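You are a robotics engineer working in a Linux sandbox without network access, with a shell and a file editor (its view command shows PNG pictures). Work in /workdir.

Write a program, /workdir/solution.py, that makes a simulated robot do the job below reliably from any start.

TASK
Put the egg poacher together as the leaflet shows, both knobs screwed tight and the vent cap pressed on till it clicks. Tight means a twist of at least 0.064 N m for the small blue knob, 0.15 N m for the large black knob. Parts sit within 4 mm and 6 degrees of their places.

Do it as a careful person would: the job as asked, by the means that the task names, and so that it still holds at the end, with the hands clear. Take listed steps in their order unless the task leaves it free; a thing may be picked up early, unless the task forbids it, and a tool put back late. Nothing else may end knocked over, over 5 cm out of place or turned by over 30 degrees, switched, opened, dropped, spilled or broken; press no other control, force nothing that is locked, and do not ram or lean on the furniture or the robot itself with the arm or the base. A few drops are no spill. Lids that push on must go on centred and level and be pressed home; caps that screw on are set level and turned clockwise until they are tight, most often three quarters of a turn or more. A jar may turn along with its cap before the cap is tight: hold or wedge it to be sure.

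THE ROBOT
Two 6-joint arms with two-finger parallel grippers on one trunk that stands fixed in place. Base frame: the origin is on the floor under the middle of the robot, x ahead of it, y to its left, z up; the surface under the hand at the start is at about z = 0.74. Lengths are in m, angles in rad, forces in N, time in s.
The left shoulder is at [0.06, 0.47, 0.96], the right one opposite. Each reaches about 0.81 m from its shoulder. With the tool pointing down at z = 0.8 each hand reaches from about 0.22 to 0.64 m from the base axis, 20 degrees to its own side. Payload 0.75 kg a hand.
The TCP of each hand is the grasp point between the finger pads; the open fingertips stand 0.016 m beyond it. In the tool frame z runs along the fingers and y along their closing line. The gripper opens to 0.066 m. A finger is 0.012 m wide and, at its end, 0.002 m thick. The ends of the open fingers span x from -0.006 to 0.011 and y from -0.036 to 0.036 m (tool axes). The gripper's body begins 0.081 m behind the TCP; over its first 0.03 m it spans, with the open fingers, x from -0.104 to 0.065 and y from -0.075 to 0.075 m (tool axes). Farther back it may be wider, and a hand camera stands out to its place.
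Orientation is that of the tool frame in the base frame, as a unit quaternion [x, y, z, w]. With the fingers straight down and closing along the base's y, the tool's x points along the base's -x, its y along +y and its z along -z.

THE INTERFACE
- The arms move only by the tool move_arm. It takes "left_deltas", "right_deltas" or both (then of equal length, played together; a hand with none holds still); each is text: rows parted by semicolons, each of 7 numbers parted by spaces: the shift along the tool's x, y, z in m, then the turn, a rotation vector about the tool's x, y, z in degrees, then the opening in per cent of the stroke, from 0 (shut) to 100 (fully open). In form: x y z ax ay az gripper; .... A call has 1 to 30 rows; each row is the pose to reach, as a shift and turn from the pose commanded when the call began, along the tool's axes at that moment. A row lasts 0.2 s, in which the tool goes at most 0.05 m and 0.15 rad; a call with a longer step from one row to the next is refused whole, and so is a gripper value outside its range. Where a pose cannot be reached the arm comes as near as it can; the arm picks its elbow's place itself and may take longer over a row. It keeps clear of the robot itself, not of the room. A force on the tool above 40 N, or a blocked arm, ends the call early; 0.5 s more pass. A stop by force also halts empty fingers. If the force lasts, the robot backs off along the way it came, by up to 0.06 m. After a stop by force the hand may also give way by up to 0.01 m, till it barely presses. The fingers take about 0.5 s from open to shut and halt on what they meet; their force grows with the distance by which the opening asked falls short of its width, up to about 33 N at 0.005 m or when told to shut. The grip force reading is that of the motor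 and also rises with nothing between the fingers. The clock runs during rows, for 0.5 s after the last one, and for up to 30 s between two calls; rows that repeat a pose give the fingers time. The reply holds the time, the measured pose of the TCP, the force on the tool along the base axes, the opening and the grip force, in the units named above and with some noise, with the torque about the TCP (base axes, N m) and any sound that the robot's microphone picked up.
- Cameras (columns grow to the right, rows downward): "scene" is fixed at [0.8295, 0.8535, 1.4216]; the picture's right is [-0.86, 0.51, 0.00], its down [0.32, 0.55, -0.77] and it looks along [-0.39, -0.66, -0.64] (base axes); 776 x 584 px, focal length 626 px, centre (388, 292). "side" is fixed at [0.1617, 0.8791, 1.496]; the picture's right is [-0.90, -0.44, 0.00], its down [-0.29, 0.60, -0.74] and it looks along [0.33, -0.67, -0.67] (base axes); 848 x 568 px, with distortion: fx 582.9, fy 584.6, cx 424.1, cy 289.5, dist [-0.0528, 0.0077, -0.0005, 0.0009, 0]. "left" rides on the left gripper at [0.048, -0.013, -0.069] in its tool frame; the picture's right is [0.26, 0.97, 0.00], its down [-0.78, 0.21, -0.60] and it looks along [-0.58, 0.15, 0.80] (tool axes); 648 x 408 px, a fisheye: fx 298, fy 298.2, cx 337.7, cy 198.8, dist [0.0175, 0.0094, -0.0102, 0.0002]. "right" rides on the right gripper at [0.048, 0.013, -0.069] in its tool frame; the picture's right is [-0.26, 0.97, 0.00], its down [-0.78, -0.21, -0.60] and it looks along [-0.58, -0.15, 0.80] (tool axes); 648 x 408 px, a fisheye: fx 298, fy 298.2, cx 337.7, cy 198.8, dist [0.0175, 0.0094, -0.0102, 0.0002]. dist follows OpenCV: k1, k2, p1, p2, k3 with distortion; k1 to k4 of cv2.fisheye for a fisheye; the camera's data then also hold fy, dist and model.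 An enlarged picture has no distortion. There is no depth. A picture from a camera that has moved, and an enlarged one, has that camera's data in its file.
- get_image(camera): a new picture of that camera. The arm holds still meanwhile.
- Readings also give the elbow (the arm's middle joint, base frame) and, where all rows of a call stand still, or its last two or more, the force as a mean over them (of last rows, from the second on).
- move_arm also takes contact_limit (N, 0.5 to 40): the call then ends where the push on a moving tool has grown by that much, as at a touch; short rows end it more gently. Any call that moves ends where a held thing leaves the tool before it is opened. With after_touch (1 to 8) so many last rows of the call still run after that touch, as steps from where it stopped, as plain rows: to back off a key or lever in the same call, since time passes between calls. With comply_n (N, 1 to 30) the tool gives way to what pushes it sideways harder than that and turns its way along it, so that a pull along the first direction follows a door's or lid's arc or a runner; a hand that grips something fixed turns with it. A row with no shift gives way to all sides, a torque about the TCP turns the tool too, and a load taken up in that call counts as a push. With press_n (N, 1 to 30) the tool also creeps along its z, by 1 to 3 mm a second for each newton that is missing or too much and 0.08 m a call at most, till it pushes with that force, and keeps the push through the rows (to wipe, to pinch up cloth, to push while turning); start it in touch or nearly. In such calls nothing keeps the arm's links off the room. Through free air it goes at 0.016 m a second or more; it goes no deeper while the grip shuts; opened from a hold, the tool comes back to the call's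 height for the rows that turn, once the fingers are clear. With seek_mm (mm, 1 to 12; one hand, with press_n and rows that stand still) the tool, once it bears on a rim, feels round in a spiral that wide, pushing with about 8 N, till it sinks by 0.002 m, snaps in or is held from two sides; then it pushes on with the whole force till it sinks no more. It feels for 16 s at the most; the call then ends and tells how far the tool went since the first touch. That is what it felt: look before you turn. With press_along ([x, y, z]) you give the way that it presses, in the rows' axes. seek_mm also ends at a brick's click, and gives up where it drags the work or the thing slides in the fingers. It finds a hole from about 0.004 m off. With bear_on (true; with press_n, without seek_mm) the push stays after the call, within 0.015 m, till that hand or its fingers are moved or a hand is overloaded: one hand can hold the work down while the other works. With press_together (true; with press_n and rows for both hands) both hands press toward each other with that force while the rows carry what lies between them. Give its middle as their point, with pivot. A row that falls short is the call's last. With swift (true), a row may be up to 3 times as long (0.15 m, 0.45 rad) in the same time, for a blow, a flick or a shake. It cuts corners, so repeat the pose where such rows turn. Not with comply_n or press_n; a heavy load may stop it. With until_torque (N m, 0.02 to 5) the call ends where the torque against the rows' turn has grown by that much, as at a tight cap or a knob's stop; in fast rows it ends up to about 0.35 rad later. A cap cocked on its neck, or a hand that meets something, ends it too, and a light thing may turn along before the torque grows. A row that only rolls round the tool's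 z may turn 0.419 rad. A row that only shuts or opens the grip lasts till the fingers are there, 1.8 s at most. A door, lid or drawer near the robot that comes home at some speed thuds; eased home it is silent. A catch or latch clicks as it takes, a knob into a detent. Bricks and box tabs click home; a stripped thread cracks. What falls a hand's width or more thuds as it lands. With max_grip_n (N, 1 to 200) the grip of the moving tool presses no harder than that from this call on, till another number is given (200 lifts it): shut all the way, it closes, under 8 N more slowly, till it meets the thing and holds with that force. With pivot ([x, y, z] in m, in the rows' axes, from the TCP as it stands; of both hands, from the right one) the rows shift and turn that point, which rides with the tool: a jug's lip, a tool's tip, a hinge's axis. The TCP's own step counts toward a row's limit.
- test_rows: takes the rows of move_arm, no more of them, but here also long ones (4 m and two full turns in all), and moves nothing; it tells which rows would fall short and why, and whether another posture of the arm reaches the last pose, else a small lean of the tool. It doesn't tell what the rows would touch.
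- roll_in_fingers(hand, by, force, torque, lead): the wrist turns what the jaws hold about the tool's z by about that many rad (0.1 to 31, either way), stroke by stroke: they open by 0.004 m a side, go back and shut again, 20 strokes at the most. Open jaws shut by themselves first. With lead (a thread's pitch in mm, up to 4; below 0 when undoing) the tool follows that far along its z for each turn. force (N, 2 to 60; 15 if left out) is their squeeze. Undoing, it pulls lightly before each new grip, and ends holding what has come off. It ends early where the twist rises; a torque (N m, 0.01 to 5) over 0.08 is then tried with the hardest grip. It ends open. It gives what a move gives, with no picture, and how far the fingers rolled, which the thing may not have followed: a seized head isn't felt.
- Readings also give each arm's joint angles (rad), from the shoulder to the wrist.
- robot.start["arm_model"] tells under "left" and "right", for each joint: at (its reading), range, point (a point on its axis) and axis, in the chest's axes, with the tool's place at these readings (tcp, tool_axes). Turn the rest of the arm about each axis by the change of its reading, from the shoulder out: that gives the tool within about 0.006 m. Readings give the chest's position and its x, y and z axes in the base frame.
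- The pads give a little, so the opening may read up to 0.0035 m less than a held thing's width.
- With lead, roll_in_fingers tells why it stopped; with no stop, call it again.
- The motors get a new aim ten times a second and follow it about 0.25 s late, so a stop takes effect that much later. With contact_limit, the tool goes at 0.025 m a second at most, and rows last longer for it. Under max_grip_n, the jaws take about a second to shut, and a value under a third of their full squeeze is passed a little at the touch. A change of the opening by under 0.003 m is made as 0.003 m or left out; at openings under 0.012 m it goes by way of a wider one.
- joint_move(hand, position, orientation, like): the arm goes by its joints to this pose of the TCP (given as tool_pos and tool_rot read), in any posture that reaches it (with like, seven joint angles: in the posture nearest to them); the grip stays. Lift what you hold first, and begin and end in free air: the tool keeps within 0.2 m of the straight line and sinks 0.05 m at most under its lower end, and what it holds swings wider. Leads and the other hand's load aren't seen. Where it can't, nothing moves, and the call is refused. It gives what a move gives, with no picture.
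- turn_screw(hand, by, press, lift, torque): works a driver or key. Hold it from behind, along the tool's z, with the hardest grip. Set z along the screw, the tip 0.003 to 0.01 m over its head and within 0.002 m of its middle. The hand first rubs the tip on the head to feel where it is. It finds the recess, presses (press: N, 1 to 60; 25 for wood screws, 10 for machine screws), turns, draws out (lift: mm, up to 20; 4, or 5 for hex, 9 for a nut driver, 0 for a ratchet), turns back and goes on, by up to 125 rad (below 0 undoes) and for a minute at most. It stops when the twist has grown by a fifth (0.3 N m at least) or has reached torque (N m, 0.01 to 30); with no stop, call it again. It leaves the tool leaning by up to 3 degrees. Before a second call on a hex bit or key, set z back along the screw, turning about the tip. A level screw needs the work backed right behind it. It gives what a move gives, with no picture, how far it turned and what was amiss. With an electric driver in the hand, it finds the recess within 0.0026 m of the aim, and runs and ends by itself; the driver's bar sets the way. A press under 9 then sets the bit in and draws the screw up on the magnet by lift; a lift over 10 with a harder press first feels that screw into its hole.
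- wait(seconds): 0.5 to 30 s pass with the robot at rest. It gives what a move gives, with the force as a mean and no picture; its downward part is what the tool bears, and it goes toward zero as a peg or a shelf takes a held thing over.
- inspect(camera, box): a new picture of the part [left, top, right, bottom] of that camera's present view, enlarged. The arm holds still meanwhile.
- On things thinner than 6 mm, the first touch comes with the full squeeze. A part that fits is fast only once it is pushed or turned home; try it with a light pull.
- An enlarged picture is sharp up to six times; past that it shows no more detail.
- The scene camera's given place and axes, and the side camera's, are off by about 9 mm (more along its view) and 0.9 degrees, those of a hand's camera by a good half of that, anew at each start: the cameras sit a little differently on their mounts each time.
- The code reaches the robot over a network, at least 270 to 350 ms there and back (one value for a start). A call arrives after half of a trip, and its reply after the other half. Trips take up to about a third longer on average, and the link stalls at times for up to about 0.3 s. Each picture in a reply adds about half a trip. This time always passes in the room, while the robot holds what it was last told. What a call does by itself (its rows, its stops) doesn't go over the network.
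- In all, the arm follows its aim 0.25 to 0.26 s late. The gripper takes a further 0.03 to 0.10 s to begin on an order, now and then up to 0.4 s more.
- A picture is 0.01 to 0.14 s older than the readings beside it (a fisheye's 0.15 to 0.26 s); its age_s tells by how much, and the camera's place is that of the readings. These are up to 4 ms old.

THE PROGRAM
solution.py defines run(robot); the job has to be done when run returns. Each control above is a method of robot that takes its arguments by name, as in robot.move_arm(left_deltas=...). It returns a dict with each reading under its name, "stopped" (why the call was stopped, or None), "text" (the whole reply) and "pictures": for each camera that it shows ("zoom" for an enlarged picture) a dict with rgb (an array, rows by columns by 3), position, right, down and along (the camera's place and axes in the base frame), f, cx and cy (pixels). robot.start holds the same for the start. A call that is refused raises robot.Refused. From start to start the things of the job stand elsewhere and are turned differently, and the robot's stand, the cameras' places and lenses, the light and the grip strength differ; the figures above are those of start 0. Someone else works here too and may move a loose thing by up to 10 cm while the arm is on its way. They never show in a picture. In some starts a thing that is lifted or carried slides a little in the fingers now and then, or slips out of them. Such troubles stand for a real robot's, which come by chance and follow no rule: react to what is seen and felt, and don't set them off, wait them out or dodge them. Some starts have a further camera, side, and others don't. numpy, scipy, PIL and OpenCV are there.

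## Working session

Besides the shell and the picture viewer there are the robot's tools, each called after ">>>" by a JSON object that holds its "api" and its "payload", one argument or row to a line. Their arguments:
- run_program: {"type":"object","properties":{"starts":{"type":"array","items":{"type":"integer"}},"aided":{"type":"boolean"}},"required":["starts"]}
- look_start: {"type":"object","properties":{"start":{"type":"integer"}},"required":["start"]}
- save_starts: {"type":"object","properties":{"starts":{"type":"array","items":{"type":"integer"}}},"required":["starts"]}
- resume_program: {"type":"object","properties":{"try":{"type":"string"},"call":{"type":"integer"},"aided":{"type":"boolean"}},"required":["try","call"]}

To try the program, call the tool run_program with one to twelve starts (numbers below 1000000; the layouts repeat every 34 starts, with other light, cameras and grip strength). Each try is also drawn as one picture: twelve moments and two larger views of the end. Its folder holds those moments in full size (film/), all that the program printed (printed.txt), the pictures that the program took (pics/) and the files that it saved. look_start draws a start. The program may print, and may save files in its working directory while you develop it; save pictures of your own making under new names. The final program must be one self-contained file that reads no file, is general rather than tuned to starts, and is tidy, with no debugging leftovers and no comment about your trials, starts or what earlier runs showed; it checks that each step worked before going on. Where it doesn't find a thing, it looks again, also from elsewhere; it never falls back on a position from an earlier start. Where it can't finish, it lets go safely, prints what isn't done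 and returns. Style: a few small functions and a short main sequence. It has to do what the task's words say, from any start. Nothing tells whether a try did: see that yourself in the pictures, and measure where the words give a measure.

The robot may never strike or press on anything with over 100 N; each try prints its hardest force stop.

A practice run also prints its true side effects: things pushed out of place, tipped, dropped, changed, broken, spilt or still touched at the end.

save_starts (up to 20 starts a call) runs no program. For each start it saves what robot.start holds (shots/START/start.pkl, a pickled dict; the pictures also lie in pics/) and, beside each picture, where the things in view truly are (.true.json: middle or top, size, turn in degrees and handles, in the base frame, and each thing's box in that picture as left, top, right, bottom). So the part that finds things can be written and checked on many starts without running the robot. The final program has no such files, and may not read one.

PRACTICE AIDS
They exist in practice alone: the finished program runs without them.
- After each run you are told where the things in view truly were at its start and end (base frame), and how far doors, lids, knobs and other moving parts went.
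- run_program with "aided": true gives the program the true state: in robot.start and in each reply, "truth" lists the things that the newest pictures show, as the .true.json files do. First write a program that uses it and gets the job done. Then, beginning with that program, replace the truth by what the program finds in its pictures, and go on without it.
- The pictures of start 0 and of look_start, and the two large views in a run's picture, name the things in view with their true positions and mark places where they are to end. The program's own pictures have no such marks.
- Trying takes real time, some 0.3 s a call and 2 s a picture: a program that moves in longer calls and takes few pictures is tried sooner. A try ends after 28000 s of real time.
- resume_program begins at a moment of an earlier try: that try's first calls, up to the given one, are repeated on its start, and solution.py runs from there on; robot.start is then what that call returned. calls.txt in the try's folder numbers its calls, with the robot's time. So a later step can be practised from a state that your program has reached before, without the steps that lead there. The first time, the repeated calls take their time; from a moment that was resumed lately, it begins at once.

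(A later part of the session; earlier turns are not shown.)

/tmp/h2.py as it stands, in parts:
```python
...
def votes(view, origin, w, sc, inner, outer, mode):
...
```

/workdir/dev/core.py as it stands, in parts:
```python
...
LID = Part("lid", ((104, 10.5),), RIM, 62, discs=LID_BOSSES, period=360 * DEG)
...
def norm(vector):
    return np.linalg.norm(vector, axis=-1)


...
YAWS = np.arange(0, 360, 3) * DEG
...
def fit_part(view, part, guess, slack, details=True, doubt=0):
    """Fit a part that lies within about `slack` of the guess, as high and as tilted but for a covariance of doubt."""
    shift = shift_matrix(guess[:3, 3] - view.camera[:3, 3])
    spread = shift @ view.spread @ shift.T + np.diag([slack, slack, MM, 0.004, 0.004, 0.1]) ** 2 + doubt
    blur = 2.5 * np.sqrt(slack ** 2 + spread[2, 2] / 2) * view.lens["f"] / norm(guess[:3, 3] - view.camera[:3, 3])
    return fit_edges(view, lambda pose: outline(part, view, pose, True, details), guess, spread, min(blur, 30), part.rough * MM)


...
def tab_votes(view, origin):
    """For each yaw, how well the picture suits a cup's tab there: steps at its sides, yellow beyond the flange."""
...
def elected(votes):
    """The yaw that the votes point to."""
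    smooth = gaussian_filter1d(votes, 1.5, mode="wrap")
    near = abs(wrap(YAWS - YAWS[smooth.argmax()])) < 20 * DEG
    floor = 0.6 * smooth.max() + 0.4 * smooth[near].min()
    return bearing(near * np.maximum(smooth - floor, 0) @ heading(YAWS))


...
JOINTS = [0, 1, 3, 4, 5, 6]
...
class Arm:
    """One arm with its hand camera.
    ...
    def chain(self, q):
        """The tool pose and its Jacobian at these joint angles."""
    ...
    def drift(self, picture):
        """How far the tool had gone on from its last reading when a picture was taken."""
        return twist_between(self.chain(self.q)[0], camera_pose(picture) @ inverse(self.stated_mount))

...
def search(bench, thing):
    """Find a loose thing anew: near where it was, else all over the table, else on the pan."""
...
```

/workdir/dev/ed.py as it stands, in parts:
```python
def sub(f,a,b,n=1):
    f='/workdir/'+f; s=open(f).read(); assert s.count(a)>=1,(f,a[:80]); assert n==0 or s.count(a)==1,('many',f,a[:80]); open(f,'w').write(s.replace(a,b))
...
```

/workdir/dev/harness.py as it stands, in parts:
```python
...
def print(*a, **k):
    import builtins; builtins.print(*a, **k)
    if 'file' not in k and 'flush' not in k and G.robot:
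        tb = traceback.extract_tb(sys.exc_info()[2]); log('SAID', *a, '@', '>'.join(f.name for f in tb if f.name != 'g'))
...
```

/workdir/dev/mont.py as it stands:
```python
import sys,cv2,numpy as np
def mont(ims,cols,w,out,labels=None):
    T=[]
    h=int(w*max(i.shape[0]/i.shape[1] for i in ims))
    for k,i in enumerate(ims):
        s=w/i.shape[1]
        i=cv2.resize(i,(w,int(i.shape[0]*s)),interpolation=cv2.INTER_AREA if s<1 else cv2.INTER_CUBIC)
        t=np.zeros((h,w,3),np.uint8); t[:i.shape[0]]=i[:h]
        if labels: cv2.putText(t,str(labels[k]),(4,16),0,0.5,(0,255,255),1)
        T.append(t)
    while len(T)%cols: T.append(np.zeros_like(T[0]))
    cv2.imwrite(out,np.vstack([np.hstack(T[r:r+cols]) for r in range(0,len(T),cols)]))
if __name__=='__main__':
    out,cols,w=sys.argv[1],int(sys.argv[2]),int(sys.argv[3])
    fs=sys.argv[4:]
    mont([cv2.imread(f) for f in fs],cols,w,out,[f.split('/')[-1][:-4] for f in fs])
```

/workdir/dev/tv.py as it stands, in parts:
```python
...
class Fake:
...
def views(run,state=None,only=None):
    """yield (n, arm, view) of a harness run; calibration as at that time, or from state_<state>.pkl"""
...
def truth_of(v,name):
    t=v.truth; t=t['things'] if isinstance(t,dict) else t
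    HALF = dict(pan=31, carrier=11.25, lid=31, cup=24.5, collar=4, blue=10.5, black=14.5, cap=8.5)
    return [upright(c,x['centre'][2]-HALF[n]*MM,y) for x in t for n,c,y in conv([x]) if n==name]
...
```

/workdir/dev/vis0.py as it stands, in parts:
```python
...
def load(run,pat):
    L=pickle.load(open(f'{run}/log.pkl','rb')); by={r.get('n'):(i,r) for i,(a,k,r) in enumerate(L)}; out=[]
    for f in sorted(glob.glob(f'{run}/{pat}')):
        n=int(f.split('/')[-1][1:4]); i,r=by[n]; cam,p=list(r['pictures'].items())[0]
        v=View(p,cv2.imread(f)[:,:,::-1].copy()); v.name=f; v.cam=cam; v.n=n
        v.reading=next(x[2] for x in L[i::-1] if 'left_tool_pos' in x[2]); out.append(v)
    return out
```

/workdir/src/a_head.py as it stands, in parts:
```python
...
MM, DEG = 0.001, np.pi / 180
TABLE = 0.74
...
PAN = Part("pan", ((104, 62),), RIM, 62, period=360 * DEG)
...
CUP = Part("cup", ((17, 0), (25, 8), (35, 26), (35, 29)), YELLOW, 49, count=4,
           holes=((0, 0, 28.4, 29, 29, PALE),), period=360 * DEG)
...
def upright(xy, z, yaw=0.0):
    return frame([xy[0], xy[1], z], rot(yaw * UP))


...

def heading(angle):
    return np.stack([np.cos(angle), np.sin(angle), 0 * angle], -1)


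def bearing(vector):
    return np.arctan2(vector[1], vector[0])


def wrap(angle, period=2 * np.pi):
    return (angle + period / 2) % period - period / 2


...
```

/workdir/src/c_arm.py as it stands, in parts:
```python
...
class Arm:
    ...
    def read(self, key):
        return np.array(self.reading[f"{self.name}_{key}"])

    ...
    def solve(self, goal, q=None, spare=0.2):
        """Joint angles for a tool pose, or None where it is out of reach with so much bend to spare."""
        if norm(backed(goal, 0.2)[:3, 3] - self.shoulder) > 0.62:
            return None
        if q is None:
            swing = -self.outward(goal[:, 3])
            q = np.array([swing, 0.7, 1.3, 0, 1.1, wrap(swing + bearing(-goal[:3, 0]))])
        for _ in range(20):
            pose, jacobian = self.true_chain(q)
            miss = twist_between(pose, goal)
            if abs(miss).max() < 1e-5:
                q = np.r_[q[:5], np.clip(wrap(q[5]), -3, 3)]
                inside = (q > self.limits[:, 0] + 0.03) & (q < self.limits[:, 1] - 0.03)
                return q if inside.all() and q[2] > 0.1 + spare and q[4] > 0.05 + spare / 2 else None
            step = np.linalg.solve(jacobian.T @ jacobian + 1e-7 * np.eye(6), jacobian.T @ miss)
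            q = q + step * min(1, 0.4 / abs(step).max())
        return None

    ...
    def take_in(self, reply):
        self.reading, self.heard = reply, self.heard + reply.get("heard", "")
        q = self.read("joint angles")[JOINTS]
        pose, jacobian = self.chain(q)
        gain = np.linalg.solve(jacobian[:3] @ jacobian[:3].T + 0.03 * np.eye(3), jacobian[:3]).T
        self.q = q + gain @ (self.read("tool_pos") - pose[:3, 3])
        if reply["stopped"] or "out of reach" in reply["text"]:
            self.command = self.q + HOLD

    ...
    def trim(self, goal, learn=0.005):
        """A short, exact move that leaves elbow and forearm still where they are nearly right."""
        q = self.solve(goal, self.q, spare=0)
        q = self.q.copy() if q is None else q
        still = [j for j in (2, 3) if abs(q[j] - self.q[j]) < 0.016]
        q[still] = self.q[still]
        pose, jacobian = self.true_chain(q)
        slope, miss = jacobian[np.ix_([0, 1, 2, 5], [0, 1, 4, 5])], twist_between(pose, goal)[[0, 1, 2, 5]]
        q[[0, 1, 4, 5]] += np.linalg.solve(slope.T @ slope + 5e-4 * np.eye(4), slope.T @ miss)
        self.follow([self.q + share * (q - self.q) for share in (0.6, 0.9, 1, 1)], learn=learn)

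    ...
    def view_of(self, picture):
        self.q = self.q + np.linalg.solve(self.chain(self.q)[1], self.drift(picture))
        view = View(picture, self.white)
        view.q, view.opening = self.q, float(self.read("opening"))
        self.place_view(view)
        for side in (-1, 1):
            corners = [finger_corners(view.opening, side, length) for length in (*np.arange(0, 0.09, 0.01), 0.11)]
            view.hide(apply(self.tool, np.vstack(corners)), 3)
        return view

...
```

View /tmp/o.png

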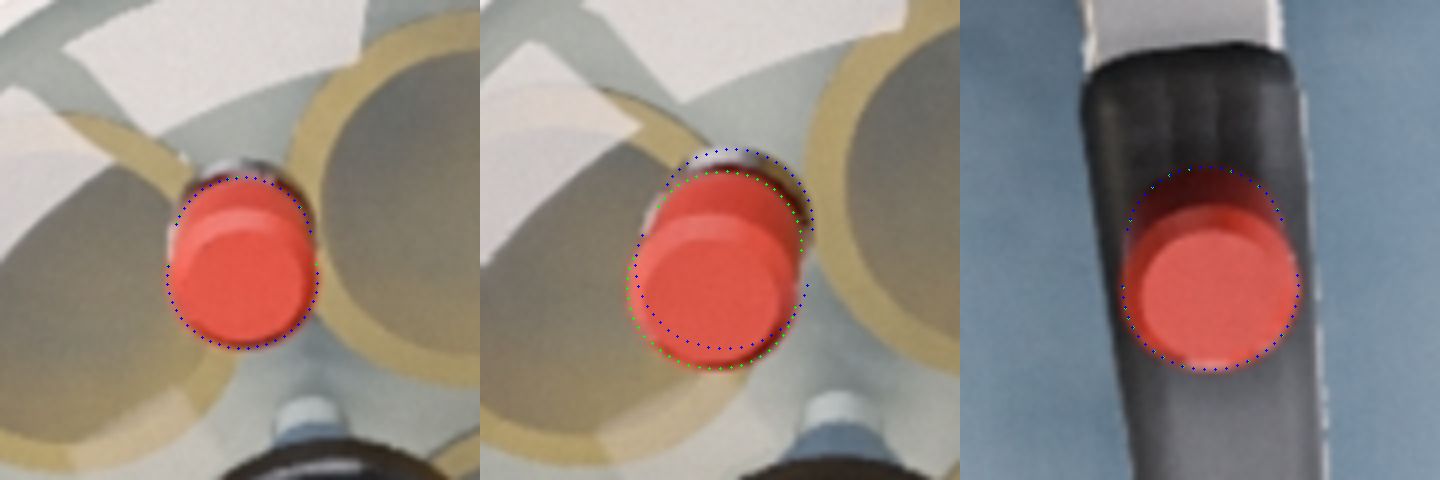

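```bash
cd /workdir; export OMP_NUM_THREADS=1; cat > /tmp/t10.py <<'E'
import sys; sys.path.insert(0,'/workdir/dev')
from tv import *
np.set_printoptions(precision=3,suppress=True,linewidth=200)
for run in sys.argv[1:]:
    L=pickle.load(open(run+'/log.pkl','rb')); r=Fake(0); 
    for h in('left','right'): L[0][2]['pictures'][h]['rgb']=r.start['pictures'][h]['rgb']
    r.start=L[0][2]; A={h:Arm(r,h) for h in('left','right')}; last=None
    for i,(name,k,rep) in enumerate(L):
        if isinstance(rep,dict) and 'left_joint angles' in rep: last=rep
        if name=='note' and 'view' in k:
            a=A[k['arm']]; p=L[i-1-(L[i-1][0]=='wait')][2]['pictures'][a.name]; a.q=k['q']; d=a.drift(p); q0=np.array(last[a.name+'_joint angles'])[JOINTS]
            if norm(d[:3])>.0007: print(run[5:],k['view'],a.name,'read',q0,'used',k['q'],'left over',d[:3]*1000,'sv',np.linalg.svd(a.chain(q0)[1])[1][-1].round(4))
E
python3 /tmp/t10.py runs/029_start307 runs/029_start356 runs/027_start310 runs/027_start312 runs/027_start316 2>&1 | cut -c1-220
```

```text
029_start307 393 right read [ 0.18   1.147  0.251 -0.021  1.73  -2.346] used [ 0.18   1.031  0.489 -0.02   1.608 -2.343] left over [4.156 0.722 0.842] sv 0.0067
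029_start307 609 right read [ 1.004  1.009  0.29  -0.031  1.915 -1.812] used [ 1.005  0.952  0.401 -0.032  1.859 -1.808] left over [0.474 0.736 0.293] sv 0.0114
029_start307 611 right read [ 1.     1.08   0.229 -0.021  1.859 -1.81 ] used [ 1.002  0.928  0.533 -0.022  1.701 -1.805] left over [3.641 5.617 1.913] sv 0.004
029_start356 307 left read [ 1.105  1.168  0.225 -0.028  1.733 -1.909] used [ 1.101  0.993  0.574 -0.027  1.557 -1.908] left over [ 4.179 -8.03   1.771] sv 0.0035
```

```bash
cd /workdir; export OMP_NUM_THREADS=1; cat > /tmp/e.py <<'E'
import sys; sys.path.insert(0,'/workdir/dev')
from ed import *
sub('src/a_head.py','def heading(angle):','''def damped_step(jacobian, miss, damping):
    return np.linalg.solve(jacobian.T @ jacobian + damping * np.eye(jacobian.shape[1]), jacobian.T @ miss)


def heading(angle):''')
sub('src/c_arm.py','step = np.linalg.solve(jacobian.T @ jacobian + 1e-7 * np.eye(6), jacobian.T @ miss)','step = damped_step(jacobian, miss, 1e-7)')
sub('src/c_arm.py','''        gain = np.linalg.solve(jacobian[:3] @ jacobian[:3].T + 0.03 * np.eye(3), jacobian[:3]).T
        self.q = q + gain @ (self.read("tool_pos") - pose[:3, 3])
''','''        self.q = q + damped_step(jacobian[:3], self.read("tool_pos") - pose[:3, 3], 0.03)
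''')
sub('src/c_arm.py','np.linalg.solve(slope.T @ slope + 5e-4 * np.eye(4), slope.T @ miss)','damped_step(slope, miss, 5e-4)')
sub('src/c_arm.py','self.q = self.q + np.linalg.solve(self.chain(self.q)[1], self.drift(picture))','self.q = self.q + damped_step(self.chain(self.q)[1], self.drift(picture), 2e-4)')
E
python3 /tmp/e.py; bash dev/build.sh; cat > /tmp/t11.py <<'E'
import sys,re; sys.path.insert(0,'/workdir/dev')
from tv import *
E=[]
for run in sys.argv[2:][int(sys.argv[1])::2]:
    txt=open(run+'/log.txt').read(); c=[int(m[1]) for m in re.finditer(r'\[(\d+)\] INSTALLED cup',txt)]; l=re.search(r'\[(\d+)\] PICKED \w+ lid',txt[txt.rfind('INSTALLED cup'):])
    if len(c)<4 or not l: continue
    ns=[int(m[1]) for m in re.finditer(r'\[(\d+)\]  sight . pan slack 6',txt) if c[-1]<int(m[1])<int(l[1])][:2]
    vs=[v for _,a,v in views(run,only=ns)]
    if len(vs)<2 or not vs[0].truth: continue
    T=truth_of(vs[0],'cup'); car=truth_of(vs[0],'carrier')[0]; out=[]
    pan=[fit_part(v,PAN,truth_of(v,'pan')[0],6*MM).xy-truth_of(v,'pan')[0][:2,3] for v in vs]
    for t in T:
        y=bearing(t[:,0]); votes=[]
        for v,d in zip(vs,pan):
            f=fit_part(v,CUP,upright(t[:2,3]+d,TABLE+.0225,y),2*MM); votes.append(tab_votes(v,f.pose[:3,3])-(abs(wrap(YAWS-y))>30*DEG))
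        e=[np.degrees(wrap(elected(x)-y)) for x in (*votes,sum(votes))]; out.append('%.0f/%.0f=%.1f(%.1f)'%(*e,sum(votes).max()))
    print(run[5:],*out,flush=True)
E
timeout 500 python3 /tmp/t11.py 0 runs/02[1256]_* > /tmp/a.txt 2>&1 & timeout 500 python3 /tmp/t11.py 1 runs/02[1256]_*; wait; cat /tmp/a.txt
```

```text
021_start154 -3/-0=-1.6(1.1) -1/1=-0.4(2.5) 2/-1=0.6(0.8) 0/0=0.5(1.7)
021_start160 -3/-1=-2.3(1.7) 1/1=0.8(2.5) 1/1=1.2(0.8) 1/-0=0.2(1.8)
021_start164 0/-3=-1.4(2.0) 6/-0=-0.2(0.4) 0/0=0.3(1.6) 2/-2=0.3(0.9)
022_start171 -1/-0=-0.8(2.5) -3/-0=-1.8(1.4) 2/-1=0.2(1.0) -1/-0=-0.7(1.9)
022_start174 1/0=0.4(1.5) 3/-1=0.9(0.6) 1/2=1.3(1.7) -2/1=-0.4(2.3)
022_start180 1/-0=0.7(0.7) -0/0=0.0(2.5) 1/1=1.4(1.8) -3/-3=-2.0(0.7)
022_start202 -1/-3=-1.8(2.0) -4/-2=-2.8(1.5) 0/1=0.4(1.5) 0/-2=-1.0(0.6)
025_start191 -2/1=-1.2(1.4) -1/-3=-1.9(2.2) 3/-2=0.3(0.8) -1/-0=-0.5(1.8)
026_start245 -3/2=-0.7(0.8) -1/-10=-3.6(1.2) 3/-4=0.2(0.9) -1/1=0.3(1.7)
026_start250 -2/0=-1.4(1.3) -1/-1=-0.7(2.5) -1/-1=-0.9(1.0) -1/-0=-0.5(1.8)
026_start255 -0/-1=-0.2(1.7) -0/1=0.6(2.5) -0/-1=-0.6(1.7) 2/1=1.4(0.8)
021_start140 -0/-5=-2.5(1.9) -6/1=0.8(0.3) -1/-1=-0.8(1.5) 1/-1=0.3(0.7)
021_start144 -2/0=-1.0(1.3) -1/0=-0.3(2.5) 1/-2=-0.3(1.0) -0/0=-0.0(1.8)
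021_start150 -7/-0=-3.7(1.0) -1/-5=-2.6(2.0) 1/1=0.8(1.8) -0/1=0.2(0.9)
021_start161 -1/-2=-1.4(2.5) 1/1=1.3(1.6) 2/-1=-0.1(1.5) -0/-1=-0.6(1.0)
021_start165 -7/-1=-3.5(1.0) -1/-3=-1.8(2.1) 1/-1=-0.5(0.9) -1/-2=-1.5(1.8)
022_start170 -1/0=-0.4(1.7) -1/-0=-0.8(2.5) -0/0=0.2(1.6) 1/-0=0.8(0.8)
022_start172 -1/-3=-1.7(2.1) -2/-0=-1.2(1.5) -1/-0=-0.6(1.5) -1/-3=-1.4(1.0)
022_start175 1/0=0.6(1.8) 1/0=0.4(2.5) -1/-2=-1.5(0.9) -1/-0=-0.4(1.8)
022_start181 -1/-0=-0.4(2.5) -2/-1=-1.8(1.8) 1/-2=-0.1(0.8) 0/-0=-0.2(1.7)
022_start193 -0/-0=-0.2(2.5) -0/-1=-0.5(1.8) -13/0=0.4(0.3) 2/-1=0.8(1.1)
025_start186 -2/-1=-1.1(1.8) -1/-1=-0.7(2.0) -2/-1=-1.2(1.0) -5/-1=-2.6(1.0)
026_start247 -1/-1=-1.0(1.6) -2/0=-0.4(1.6) 1/2=1.9(0.5) 0/0=0.2(2.4)
026_start253 -3/-0=-1.7(1.1) 1/-2=-0.1(0.9) 0/-2=-0.6(2.4) 0/-1=-0.3(1.8)
026_start258 1/-0=0.1(2.4) -3/0=-1.5(1.1) 0/-0=0.3(0.7) -1/-0=-0.5(1.7)
026_start264 -5/-0=-0.4(0.3) -0/-12=-3.0(1.5) 0/-1=-0.3(0.8) -2/-2=-1.9(1.6)
026_start268 0/1=0.6(1.6) -0/-1=-0.4(2.5) 3/0=1.9(0.7) -0/1=0.8(1.7)
```

```bash
cd /workdir; export OMP_NUM_THREADS=1; cat > /tmp/t12.py <<'E'
import sys,re; sys.path.insert(0,'/workdir/dev')
from tv import *
run='runs/029_start356'
for n,a,v in views(run,only=[412,415,417,442,456,477,491,573,575,628,633]):
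    rim=fit_part(v,PAN if n<440 else LID,upright((.317,.03) if n<560 else (.309,.023),TABLE+(0 if n<440 else .056),-37*DEG),6*MM); out=[]
    for h in (98,8,-82,-172):
        f=fit_part(v,CUP,upright(rim.xy+.056*heading(h*DEG)[:2],TABLE+.0225,h*DEG),2*MM); vt=tab_votes(v,f.pose[:3,3])-(abs(wrap(YAWS-h*DEG))>30*DEG)
        out.append('%.0f(%.2f m%.2f)'%(np.degrees(elected(vt)),vt.max(),f.match))
    print(n,*out)
E
python3 /tmp/t12.py
```

```text
412 96(0.41 m0.73) 6(1.25 m0.60) -85(1.25 m0.63) -178(0.51 m0.82)
415 97(1.25 m0.70) 6(1.25 m0.66) -84(0.49 m0.81) -174(0.45 m0.84)
417 97(0.48 m0.77) 6(1.25 m0.63) -83(1.25 m0.69) -174(0.49 m0.83)
442 96(1.01 m0.54) 5(0.73 m0.39) -89(0.00 m0.87) -173(1.02 m0.75)
456 89(0.21 m0.19) 13(0.07 m0.13) -82(0.74 m0.58) -170(0.00 m0.88)
477 95(0.73 m0.33) 6(0.60 m0.18) -90(0.00 m0.78) -168(0.00 m0.80)
573 98(0.60 m0.46) 12(0.79 m0.04) -83(0.94 m0.27) 175(0.65 m0.74)
575 96(0.63 m0.65) 9(0.34 m0.14) -83(0.49 m0.24) -164(0.96 m0.61)
633 98(0.79 m0.28) 11(0.36 m0.35) -85(0.37 m0.63) -165(0.86 m0.32)
```

```bash
cd /workdir; cat > /tmp/cy3.py <<'E'
import pickle,glob,sys,numpy as np,re,collections
wrap=lambda a:(a+180)%360-180
S=collections.defaultdict(list)
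for run in sorted(glob.glob('/workdir/runs/02[1-6]_*')):
    try: L=pickle.load(open(run+'/log.pkl','rb')); txt=open(run+'/log.txt').read()
    except Exception as e: continue
    st=re.search(r'\[(\d+)\] OFFERED black',txt); en=re.search(r'\[(\d+)\] PICKED \w+ vent',txt)
    if not st: continue
    row=[]; pax=None; prev=''
    for name,k,r in L:
        if name=='move_arm' and r.get('truth') and int(st[1])<r['n']<(int(en[1]) if en else 1e9):
            T=r['truth']; T=T['things'] if isinstance(T,dict) else T
            lid=[t for t in T if 'lid' in t['name']]; pan=[t for t in T if t['name']=='poacher pan']
            if not lid or not pan: continue
            rows=np.array([x.split() for x in next(v for kk,v in k.items() if 'deltas' in kk).split(';')],float)
            kind='STOP' if r['stopped'] else 'turn' if 'until_torque' in k else 'stir' if len(rows)==30 else ('shut' if rows[0,6]==0 else 'open') if len(rows)==1 else 'bear%d'%len(rows) if rows[0,6]==0 else 'move'
            ax=np.array(pan[0]['centre'][:2])-.0705*np.array([np.cos(np.radians(pan[0]['yaw'])),np.sin(np.radians(pan[0]['yaw']))])
            o=np.hypot(*(lid[0]['centre'][:2]-ax))*1000; mv=0 if pax is None else np.hypot(*(ax-pax))*1000; pax=ax
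            S[prev+'>'+kind].append((lid[0]['tilt'],o,mv)); prev=kind
            if lid[0]['tilt']>=1: row.append('%d:%s:t%d,o%.0f'%(r['n'],kind,lid[0]['tilt'],o))
    if row: print(run[14:],*row[:12])
for k,v in sorted(S.items()):
    v=np.array(v)
    if len(v)>8: print(k,len(v),'tilt>=1 %.2f >=2 %.2f'%((v[:,0]>=1).mean(),(v[:,0]>=2).mean()),'off %.1f'%v[:,1].mean(),'pan move mean %.1f max %.0f'%(v[:,2].mean(),v[:,2].max()))
E
python3 /tmp/cy3.py | cut -c1-250
```

```text
021_start144 542:stir:t1,o3
021_start164 514:stir:t1,o2
021_start165 572:stir:t1,o4
022_start170 518:stir:t1,o0
022_start175 588:stir:t1,o2 589:bear2:t1,o1
022_start181 570:stir:t1,o3
022_start193 558:bear4:t1,o2 559:bear4:t1,o2 560:bear2:t1,o2
022_start202 622:stir:t1,o2
026_start245 602:bear4:t2,o3 603:bear4:t2,o3 604:bear2:t2,o3 605:stir:t2,o2 606:bear2:t2,o2 607:bear4:t2,o3 608:turn:t2,o4 609:bear2:t2,o4 610:bear3:t2,o4 612:bear3:t2,o3 614:bear3:t2,o3 615:bear2:t2,o3
>bear4 22 tilt>=1 0.09 >=2 0.05 off 1.4 pan move mean 0.0 max 0
STOP>bear2 56 tilt>=1 0.00 >=2 0.00 off 1.3 pan move mean 0.0 max 0
bear2>bear2 11 tilt>=1 0.00 >=2 0.00 off 1.4 pan move mean 0.0 max 0
bear2>bear3 14 tilt>=1 0.07 >=2 0.07 off 1.8 pan move mean 0.0 max 0
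bear2>bear4 22 tilt>=1 0.05 >=2 0.05 off 1.3 pan move mean 0.0 max 0
bear2>open 227 tilt>=1 0.00 >=2 0.00 off 1.4 pan move mean 0.0 max 1
bear2>stir 37 tilt>=1 0.24 >=2 0.03 off 1.6 pan move mean 0.2 max 2
bear3>bear2 14 tilt>=1 0.07 >=2 0.07 off 1.6 pan move mean 0.0 max 0
bear3>bear3 28 tilt>=1 0.07 >=2 0.07 off 1.6 pan move mean 0.0 max 1
bear4>STOP 21 tilt>=1 0.00 >=2 0.00 off 1.2 pan move mean 0.3 max 1
bear4>bear2 22 tilt>=1 0.09 >=2 0.05 off 1.3 pan move mean 0.1 max 1
bear4>bear4 32 tilt>=1 0.06 >=2 0.03 off 1.3 pan move mean 0.2 max 2
bear4>turn 149 tilt>=1 0.01 >=2 0.01 off 1.4 pan move mean 0.1 max 3
bear6>STOP 35 tilt>=1 0.00 >=2 0.00 off 1.3 pan move mean 0.1 max 1
move>move 612 tilt>=1 0.00 >=2 0.00 off 1.5 pan move mean 0.0 max 0
move>shut 224 tilt>=1 0.00 >=2 0.00 off 1.3 pan move mean 0.5 max 7
open>move 227 tilt>=1 0.00 >=2 0.00 off 1.4 pan move mean 0.0 max 0
shut>bear2 22 tilt>=1 0.00 >=2 0.00 off 1.0 pan move mean 0.0 max 0
shut>bear3 19 tilt>=1 0.00 >=2 0.00 off 1.5 pan move mean 0.0 max 0
shut>bear4 148 tilt>=1 0.00 >=2 0.00 off 1.3 pan move mean 0.0 max 0
shut>bear6 35 tilt>=1 0.00 >=2 0.00 off 1.4 pan move mean 0.0 max 0
stir>bear2 37 tilt>=1 0.05 >=2 0.03 off 1.4 pan move mean 0.0 max 1
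turn>bear2 149 tilt>=1 0.01 >=2 0.01 off 1.4 pan move mean 0.0 max 0
```

```bash
cd /workdir; ls; wc src/*; cat src/a_head.py src/c_arm.py
```

```text
dev
pics
runs
shots
solution.py
src
start0
  170   793  5474 src/a_head.py
  382  2768 19917 src/b_vision.py
  332  2014 16878 src/c_arm.py
  370  2230 16718 src/d_bench.py
  291  1909 13702 src/e_handling.py
  468  2350 18397 src/f_task.py
   16    62   603 src/g_run.py
 2029 12126 91689 total
"""Assemble the egg poacher as its leaflet shows.

The pan is drawn to where both hands can work upright. Every part is found and
steered by the hand cameras, which calibrate the arms on the large round parts.
Lengths are in m, except in the part tables, which are in mm.
"""
from contextlib import suppress
from copy import copy
from dataclasses import dataclass
from itertools import product

import cv2
import numpy as np
from scipy.ndimage import gaussian_filter1d, maximum_filter1d
from scipy.spatial import ConvexHull
from scipy.spatial.transform import Rotation

MM, DEG = 0.001, np.pi / 180
TABLE = 0.74
PLATFORM = np.array([0.174, 0.835])  # the x of the front and the z of the top of the robot's own platform
AREA = np.array([[0.17, -0.85], [0.83, 0.85]])
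UP = np.array([0.0, 0.0, 1.0])
DOWN = np.diag([-1.0, 1.0, -1.0])
STROKE = 0.066

# Contrasts across an outline: weights of the steps in red, green and blue, and of the step's size.
METAL, RIM, BOSS, PALE = (1.6, 0, -1, 0), (1.6, 0, -1.6, 0), (3, -6, 3, 0.4), (0.1, 0.3, 0.7, 0)
DARK, BLACK = (-0.33, -0.33, -0.33, 0), (0.6, -0.3, -1.2, 0)
YELLOW, RED, BLUE = (0.6, 0.2, -0.8, 0), (0.9, -0.5, -0.4, 0), (-1.3, 0, 1.3, 0)


@dataclass(frozen=True, eq=False)
class Part:
    """A round part: rings of (radius, height), a colour contrast that marks it, and details.

    Holes and discs are (x, y, radius, low, high, colour); lobes make an outline rough.
    """
    name: str
    rings: tuple
    colour: tuple
    height: float
    count: int = 1
    holes: tuple = ()
    discs: tuple = ()
    period: float = 0
    rough: float = 0

    @property
    def radius(self):
        return max(r for r, _ in self.rings) * MM

    @property
    def waist(self):
        return np.mean([z for r, z in self.rings if r * MM == self.radius]) * MM

    def lowest(self, tilt):
        """The height of its lowest point over its origin when it is tilted by this angle."""
        return min(z * np.cos(tilt) - r * np.sin(tilt) for r, z in ((0, 0), *self.rings)) * MM


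CUP_HOLES = tuple((56 * np.cos(a), 56 * np.sin(a), 32, 0, 2.5, METAL) for a in np.arange(45, 360, 90) * DEG)
LID_BOSSES = ((0, 0, 7, 54, 54, BOSS), (56, 0, 10, 48.5, 48.5, BOSS))
PAN = Part("pan", ((104, 62),), RIM, 62, period=360 * DEG)
CARRIER = Part("carrier", ((98, 1), (98, 2.5)), METAL, 22.5, holes=CUP_HOLES, period=90 * DEG)
LID = Part("lid", ((104, 10.5),), RIM, 62, discs=LID_BOSSES, period=360 * DEG)
CUP = Part("cup", ((17, 0), (25, 8), (35, 26), (35, 29)), YELLOW, 49, count=4,
           holes=((0, 0, 28.4, 29, 29, PALE),), period=360 * DEG)
COLLAR = Part("collar", ((25, 0), (25, 7.3), (24.3, 8)), BLACK, 8)
BLUE_KNOB = Part("blue knob", ((8.5, 0), (11.6, 7), (11.6, 18.7), (9.8, 21)), BLUE, 21, rough=0.7)
BLACK_KNOB = Part("black knob", ((11, 0), (17.1, 14), (17.1, 26.5), (14.9, 29)), BLACK, 29, rough=0.8)
CAP = Part("vent cap", ((9, 0), (9, 15), (6.8, 16.8)), RED, 17)
VENT = Part("vent", ((10, 42.5), (10, 48.5)), BOSS, 56.5, discs=((0, 0, 10, 48.5, 48.5, BOSS),), rough=0.7)
LARGE = (PAN, CARRIER, LID)
SMALL = (CUP, COLLAR, BLUE_KNOB, BLACK_KNOB, CAP)
TIPPY = (BLUE_KNOB, BLACK_KNOB, CAP)


class Failure(Exception):
    """A step that could not be done."""


# ---------------------------------------------------------------- geometry

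def rot(vector):
    return cv2.Rodrigues(np.asarray(vector, float))[0]


def rotvec(matrix):
    return Rotation.from_matrix(matrix).as_rotvec()


def frame(position, axes=np.eye(3)):
    pose = np.eye(4)
    pose[:3, :3], pose[:3, 3] = axes, position
    return pose


def upright(xy, z, yaw=0.0):
    return frame([xy[0], xy[1], z], rot(yaw * UP))


def tilted(yaw, tilt):
    return rot(yaw * UP) @ rot([0, tilt, 0])


def resting(part, xy, yaw, tilt, level=TABLE):
    """The pose of a part that rests at a level with its waist over `xy` and its axis tilted toward `yaw`."""
    return frame(np.r_[xy, level - part.lowest(tilt)] - heading(yaw) * np.sin(tilt) * part.waist, tilted(yaw, tilt))


def leaning(point, yaw, lean, way):
    """The tool pose at a point: camera looking toward `yaw`, fingers leaning toward `way`."""
    return frame(point, rot(np.cross(heading(way), UP) * lean) @ rot(yaw * UP) @ DOWN)


def lifted(pose, height):
    return frame(pose[:3, 3] + height * UP, pose[:3, :3])


def backed(pose, distance):
    return pose @ frame(-distance * UP)


def inverse(pose):
    return frame(-pose[:3, :3].T @ pose[:3, 3], pose[:3, :3].T)


def apply(pose, points):
    return points @ pose[:3, :3].T + pose[:3, 3]


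def nudged(pose, twist):
    return frame(pose[:3, 3] + twist[:3], rot(twist[3:]) @ pose[:3, :3])


def twist_between(pose, goal):
    return np.r_[goal[:3, 3] - pose[:3, 3], rotvec(goal[:3, :3] @ pose[:3, :3].T)]


def shift_matrix(lever):
    """Maps a twist to the same motion about a point that lies `lever` away."""
    matrix = np.eye(6)
    matrix[:3, 3:] = np.cross(lever, np.eye(3))
    return matrix


def damped_step(jacobian, miss, damping):
    return np.linalg.solve(jacobian.T @ jacobian + damping * np.eye(jacobian.shape[1]), jacobian.T @ miss)


def heading(angle):
    return np.stack([np.cos(angle), np.sin(angle), 0 * angle], -1)


def bearing(vector):
    return np.arctan2(vector[1], vector[0])


def wrap(angle, period=2 * np.pi):
    return (angle + period / 2) % period - period / 2


def norm(vector):
    return np.linalg.norm(vector, axis=-1)


def by_platform(point, within=0.08):
    return point[0] < PLATFORM[0] + within


# ---------------------------------------------------------------- arms

JOINTS = [0, 1, 3, 4, 5, 6]
ROLL = 2.85
STIFFNESS = np.array([250, 250, 250, 100, 145, 25])
HOLD = np.array([0, -15, -4, 0, 0, 0]) * 1e-3  # the command's lead over the joints at the start and after a stop
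ERROR_SIZE = np.array([15, 25, 35, 50, 50, 40, 0.7, 0.3, 0.5, 6, 6, 6, 2, 2, 3]) * 1e-3


class Arm:
    """One arm with its hand camera.

    `error` holds what the readings don't tell: six joint offsets, the camera's
    offset on its mount and a shift of the base. Poses are true poses throughout.
    """

    def __init__(self, robot, name):
        self.robot, self.name, start = robot, name, robot.start
        model, picture = start["arm_model"][name], start["pictures"][name]
        self.zero, self.limits = np.array(model["at"])[JOINTS], np.array(model["range"])[JOINTS]
        self.pivots = np.array(model["point"])[JOINTS] + start["chest position"]
        self.axes = np.array(model["axis"])[JOINTS]
        self.axes /= norm(self.axes)[:, None]
        self.shoulder = self.pivots[1]
        self.rest = frame(np.add(model["tcp"], start["chest position"]), rot(rotvec(np.transpose(model["tool_axes"]))))
        self.stated_mount = self.mount = inverse(self.rest) @ camera_pose(picture)
        self.q, self.command, self.sag = self.zero.copy(), self.zero + HOLD, np.zeros(6)
        self.reading, self.asked, self.heard = start, STROKE, ""
        self.load, self.held = None, np.eye(4)
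        self.clockwise = np.eye(6)[5] * np.sign(self.axes[5] @ self.rest[:3, 2])
        self.white = table_colour(picture["rgb"])
        self.error, self.sightings, self.landmarks, self.mount_match = np.zeros(15), [], {}, 0
        at_tool = np.c_[self.chain(self.q)[1][:3], np.zeros((3, 9))] / (6 * MM)
        self.prior = np.diag(ERROR_SIZE ** -2.0) + at_tool.T @ at_tool
        self.error_spread = np.linalg.inv(self.prior)
        self.calibrate_mount(picture)

    def read(self, key):
        return np.array(self.reading[f"{self.name}_{key}"])

    # -- kinematics

    def chain(self, q):
        """The tool pose and its Jacobian at these joint angles."""
        motion, axes, pivots = np.eye(4), [], []
        for axis, pivot, angle in zip(self.axes, self.pivots, q - self.zero):
            axes.append(motion[:3, :3] @ axis)
            pivots.append(apply(motion, pivot))
            turn = rot(axis * angle)
            motion = motion @ frame(pivot - turn @ pivot, turn)
        pose = motion @ self.rest
        return pose, np.hstack([np.cross(axes, pose[:3, 3] - pivots), axes]).T

    def true_chain(self, q):
        pose, jacobian = self.chain(q + self.error[:6])
        pose[:3, 3] += self.error[12:]
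        return pose, jacobian

    @property
    def tool(self):
        return self.true_chain(self.q)[0]

    def reach(self, q):
        return norm(self.chain(q)[0][:2, 3] - self.shoulder[:2])

    def play(self, q):
        """How far each joint's command can go to and fro before friction lets the joint follow."""
        return np.array([4, 18 + 44 * self.reach(q), 16, 5, 8, 8]) * 1e-3

    def holding(self, q):
        """The command that bears the arm's weight at these joint angles, in the middle of the play."""
        return q + np.array([0, -40 * self.reach(q), -8, 0, 0, 0]) * 1e-3 + self.sag

    def solve(self, goal, q=None, spare=0.2):
        """Joint angles for a tool pose, or None where it is out of reach with so much bend to spare."""
        if norm(backed(goal, 0.2)[:3, 3] - self.shoulder) > 0.62:
            return None
        if q is None:
            swing = -self.outward(goal[:, 3])
            q = np.array([swing, 0.7, 1.3, 0, 1.1, wrap(swing + bearing(-goal[:3, 0]))])
        for _ in range(20):
            pose, jacobian = self.true_chain(q)
            miss = twist_between(pose, goal)
            if abs(miss).max() < 1e-5:
                q = np.r_[q[:5], np.clip(wrap(q[5]), -3, 3)]
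                inside = (q > self.limits[:, 0] + 0.03) & (q < self.limits[:, 1] - 0.03)
                return q if inside.all() and q[2] > 0.1 + spare and q[4] > 0.05 + spare / 2 else None
            step = damped_step(jacobian, miss, 1e-7)
            q = q + step * min(1, 0.4 / abs(step).max())
        return None

    def solve_all(self, goals):
        """Joint angles for all these poses, or None unless there is room for corrections at each."""
        joints = []
        for goal in goals:
            joints.append(self.solve(goal))
            if joints[-1] is None or abs(joints[-1][5]) > ROLL:
                return None
        return np.array(joints)

    def must_solve(self, goal, q=None):
        q = self.solve(goal, q, spare=0)
        if q is None:
            raise Failure(f"a pose is out of the {self.name} arm's reach")
        return q

    def outward(self, point):
        return bearing(point[:2] - self.shoulder[:2])

    def reaching(self, point, yaw):
        """The most upright reachable pose at a point."""
        for lean in np.arange(0, 55, 3) * DEG:
            pose = leaning(point, yaw, lean, self.outward(point))
            if self.solve(pose) is not None:
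                return pose
        raise Failure(f"a place is out of the {self.name} arm's reach")

    # -- motion

    def send(self, commands, opening=None, **options):
        """Play joint commands as rows and take in the reply."""
        self.asked = self.asked if opening is None else opening
        origin = inverse(self.chain(self.command)[0])
        poses = [origin @ self.chain(command)[0] for command in commands]
        rows = [np.r_[pose[:3, 3], rotvec(pose[:3, :3]) / DEG, 100 * self.asked / STROKE] for pose in poses]
        steps = np.array([twist_between(a, b) for a, b in zip([np.eye(4)] + poses, poses)])
        if norm(steps[:, :3]).max() > 0.048 or norm(steps[:, 3:]).max() > 0.145:
            options["swift"] = True
        options[f"{self.name}_deltas"] = ";".join(" ".join(f"{value:.5f}" for value in row) for row in rows)
        try:
            reply = self.robot.move_arm(**options)
        except self.robot.Refused as refusal:
            raise Failure(f"a move was refused ({refusal})") from refusal
        self.command = commands[-1].copy()
        self.take_in(reply)

    def take_in(self, reply):
        self.reading, self.heard = reply, self.heard + reply.get("heard", "")
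        q = self.read("joint angles")[JOINTS]
        pose, jacobian = self.chain(q)
        self.q = q + damped_step(jacobian[:3], self.read("tool_pos") - pose[:3, 3], 0.03)
        if reply["stopped"] or "out of reach" in reply["text"]:
            self.command = self.q + HOLD

    def follow(self, path, opening=None, learn=0.03):
        """Run a joint path, leading each joint by its play; correct the sag by up to `learn` from the result."""
        for first in range(0, len(path), 30):
            rows = path[first:first + 30]
            half, before, commands = self.play(rows[-1]) / 2, self.q, []
            lead = np.clip(self.command - self.holding(self.q), -half, half)
            for previous, q in zip([self.q] + rows, rows):
                lead = np.where(abs(q - previous) > 3e-4, np.sign(q - previous) * half, lead)
                commands.append(self.holding(q) + lead)
            self.send(commands, opening)
            if self.reading["stopped"]:
                raise Failure(f"the {self.name} arm was stopped: {self.reading['stopped']}")
            lag = self.command - self.holding(self.q)
            sliding = (abs(self.q - before) > 2e-3) & (abs(lead) >= half)
            self.sag = self.sag + np.clip(lag - np.where(sliding, lead, np.clip(lag, -half, half)), -learn, learn)

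    def move(self, *goals, opening=None, speed=1.0):
        """Go through these tool poses in straight lines, more gently with a load."""
        shift, turn = np.multiply((0.032, 0.09) if self.load else (0.045, 0.25), speed)
        path = [self.q]
        for goal in goals:
            start, end = path[-1], self.must_solve(goal)
            origin, jacobian = self.true_chain(start)
            swing = max(abs(end - start).max(), norm(jacobian[3:] @ (end - start)))
            size = max(norm(goal[:3, 3] - origin[:3, 3]) / shift, swing / turn)
            for t in np.linspace(0, 1, int(size + 2.5) + 1)[1:]:
                share = t * t * (2.5 - 1.5 * t) if size > 2 else t * (2 - t)
                q = start + share * (end - start)
                on_line = frame(origin[:3, 3] + share * (goal[:3, 3] - origin[:3, 3]), self.true_chain(q)[0][:3, :3])
                exact = self.solve(on_line, q)
                path.append(q if exact is None else exact)
        self.follow(path[1:], opening)

    def raised(self, pose, height):
        """The pose lifted to this height, and drawn in toward the shoulder if need be."""
        pose = lifted(pose, max(0, height - pose[2, 3]))
        inward = -heading(self.outward(pose[:, 3]))
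        for distance in np.cumsum(np.arange(30)) * MM:
            drawn = frame(pose[:3, 3] + distance * inward, pose[:3, :3])
            if self.solve(drawn) is not None:
                return drawn
        return pose

    def travel(self, goal, height=TABLE + 0.17, opening=None):
        """Go to a pose by way of a safe height."""
        far = norm(goal[:2, 3] - self.tool[:2, 3]) > 0.01
        ends = [self.raised(pose, height) for pose in (self.tool, goal) if far and pose[2, 3] < height - 0.01]
        self.move(*ends, goal, opening=opening)

    def trim(self, goal, learn=0.005):
        """A short, exact move that leaves elbow and forearm still where they are nearly right."""
        q = self.solve(goal, self.q, spare=0)
        q = self.q.copy() if q is None else q
        still = [j for j in (2, 3) if abs(q[j] - self.q[j]) < 0.016]
        q[still] = self.q[still]
        pose, jacobian = self.true_chain(q)
        slope, miss = jacobian[np.ix_([0, 1, 2, 5], [0, 1, 4, 5])], twist_between(pose, goal)[[0, 1, 2, 5]]
        q[[0, 1, 4, 5]] += damped_step(slope, miss, 5e-4)
        self.follow([self.q + share * (q - self.q) for share in (0.6, 0.9, 1, 1)], learn=learn)

    def settle(self, goal, tolerance=MM):
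        """Trim until the tool is there, or in the end nearly so. What holds it back for good is not taken for sag."""
        sag = self.sag
        for extra in np.array([0, 0, 0, 0.5, 1, 1.5]) * MM:
            miss = twist_between(self.tool, goal)
            if norm(miss[:3] * [1, 1, 0.5]) < tolerance + extra and norm(miss[3:]) < 1.5 * DEG:
                return
            (self.trim if norm(miss[:3]) < 0.04 and norm(miss[3:]) < 8 * DEG else self.move)(goal)
        self.sag = (sag + self.sag) / 2

    def grip(self, opening):
        self.send([self.command], opening)
        return float(self.read("opening"))

    def glide(self, change, rows, **options):
        """Change the joint command evenly; True if it ran without a stop."""
        self.send([self.command + change * share for share in np.linspace(0, 1, rows + 1)[1:]], **options)
        return not self.reading["stopped"]

    def roll(self, angle, **options):
        """Turn the hand clockwise by this angle, or as far as it goes; True if it ran without a stop."""
        now = self.q @ self.clockwise
        return self.glide(self.clockwise * (np.clip(now + angle, -ROLL, ROLL) - now), 30, **options)

    def bear(self, newtons):
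        """Make the soft arm press straight down with about this force; with none, its joints rest where they are."""
        push = self.true_chain(self.q)[1][2] * -newtons / STIFFNESS
        push[1] += np.sign(push[1]) * self.play(self.q)[1] / 2
        self.glide(self.holding(self.q) + push - self.command, 2 + int(newtons / 5))

    def stir(self, middle, width):
        """Feel round this shift in widening loops, by waist and wrist alone; they go both ways, so that nothing rolls along."""
        angles = np.interp(range(30), (1, 7, 21, 28), (0, 5.3, -6, 0))
        spiral = heading(angles)[:, :2] * np.r_[0, np.linspace(0.4, 1, 27), 0.3, 0][:, None] * width
        changes = np.zeros((30, 6))
        changes[:, [0, 4]] = np.linalg.solve(self.true_chain(self.q)[1][:2, [0, 4]], (middle + spiral).T).T
        self.send(self.command + changes + np.sign(np.diff(changes, axis=0, prepend=0)) * self.play(self.q) / 2)

    # -- camera and calibration

    def camera(self, q):
        """The true camera pose and its Jacobian with respect to `error`."""
        tool, jacobian = self.true_chain(q)
        pose = tool @ nudged(np.eye(4), self.error[6:12]) @ self.mount
        at_tool = np.hstack([jacobian, np.kron(np.eye(2), tool[:3, :3]), np.eye(6, 3)])
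        return pose, shift_matrix(pose[:3, 3] - tool[:3, 3]) @ at_tool

    def drift(self, picture):
        """How far the tool had gone on from its last reading when a picture was taken."""
        return twist_between(self.chain(self.q)[0], camera_pose(picture) @ inverse(self.stated_mount))

    def look(self):
        """A view from the hand camera, taken again if the arm was still coming to rest."""
        for _ in range(3):
            picture = self.robot.get_image(camera=self.name)["pictures"][self.name]
            if norm(self.drift(picture) * np.repeat([1, 0.25], 3)) < 3.2 * MM:
                break
            self.take_in(self.robot.wait(seconds=0.5))
        if self.mount_match < 0.7 and not self.load:
            self.calibrate_mount(picture)
        return self.view_of(picture)

    def view_of(self, picture):
        self.q = self.q + damped_step(self.chain(self.q)[1], self.drift(picture), 2e-4)
        view = View(picture, self.white)
        view.q, view.opening = self.q, float(self.read("opening"))
        self.place_view(view)
        for side in (-1, 1):
            corners = [finger_corners(view.opening, side, length) for length in (*np.arange(0, 0.09, 0.01), 0.11)]
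            view.hide(apply(self.tool, np.vstack(corners)), 3)
        return view

    def place_view(self, view):
        view.camera, jacobian = self.camera(view.q)
        view.spread = jacobian @ self.error_spread @ jacobian.T + np.diag([MM] * 3 + [0.004] * 3) ** 2

    def calibrate_mount(self, picture):
        """Find the camera's true place on the hand from the fingers' silhouette."""
        guess = inverse(self.stated_mount)
        shift = shift_matrix(guess[:3, 3])
        spread = shift @ np.diag([3.5 * MM, 3.5 * MM, 7 * MM, 0.008, 0.008, 0.008]) ** 2 @ shift.T
        edges = finger_edges(float(self.read("opening")))
        fit = fit_edges(View(picture, self.white), lambda _: edges, guess, spread, 45)
        if fit.match > self.mount_match:
            self.mount, self.mount_match = inverse(fit.pose), fit.match

    def note(self, view, fit, landmark, height):
        """Keep the sighting of a level part at a known height."""
        spread = fit.spread[:5, :5] * 4 + np.diag([1.2 * MM, 1.2 * MM, 0.8 * MM, 0.004, 0.004]) ** 2
        self.sightings.append((view.q, inverse(view.camera) @ fit.pose, np.linalg.inv(spread), landmark, height))

    def calibrate(self):
        """Estimate `error` anew from all the sightings."""
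        places = {}
        for _ in range(6):
            terms = []
            for q, seen, weight, mark, z in self.sightings:
                camera, jacobian = self.camera(q)
                pose = camera @ seen
                miss = np.r_[pose[:3, 3] - [*places.setdefault(mark, pose[:2, 3]), z], np.cross(UP, pose[:3, 2])[:2]]
                terms.append((mark, miss, (shift_matrix(pose[:3, 3] - camera[:3, 3]) @ jacobian)[:5], weight))
            marks = list(places)
            normal = np.eye(15 + 2 * len(marks))
            normal[:15, :15] = self.prior
            pull = np.r_[-self.prior @ self.error, np.zeros(2 * len(marks))]
            for mark, miss, jacobian, weight in terms:
                full = np.c_[jacobian, -np.kron([other == mark for other in marks], np.eye(5, 2))]
                weight = weight / (1 + miss @ weight @ miss / 15)
                normal += full.T @ weight @ full
                pull -= full.T @ weight @ miss
            step = np.linalg.solve(normal, pull)
            self.error = self.error + step[:15]
            places = {mark: places[mark] + shift for mark, shift in zip(marks, step[15:].reshape(-1, 2))}
        self.error_spread, self.landmarks = np.linalg.inv(normal)[:15, :15], places


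def camera_pose(picture):
    return frame(picture["position"], rot(rotvec(np.transpose([picture[key] for key in ("right", "down", "along")]))))


def table_colour(rgb):
    colours = cv2.blur(rgb, (5, 5))[::4, ::4].reshape(-1, 3).astype(np.float32) + 1
    warmth = np.log(colours[:, 0] / colours[:, 2])
    bluish = (warmth < np.percentile(warmth, 25)) & (colours[:, 1] > 60)
    near = abs(warmth - np.median(warmth[bluish]) - 0.02) < 0.07
    return np.median(colours[near & (colours[:, 1] > 60)], 0)
```

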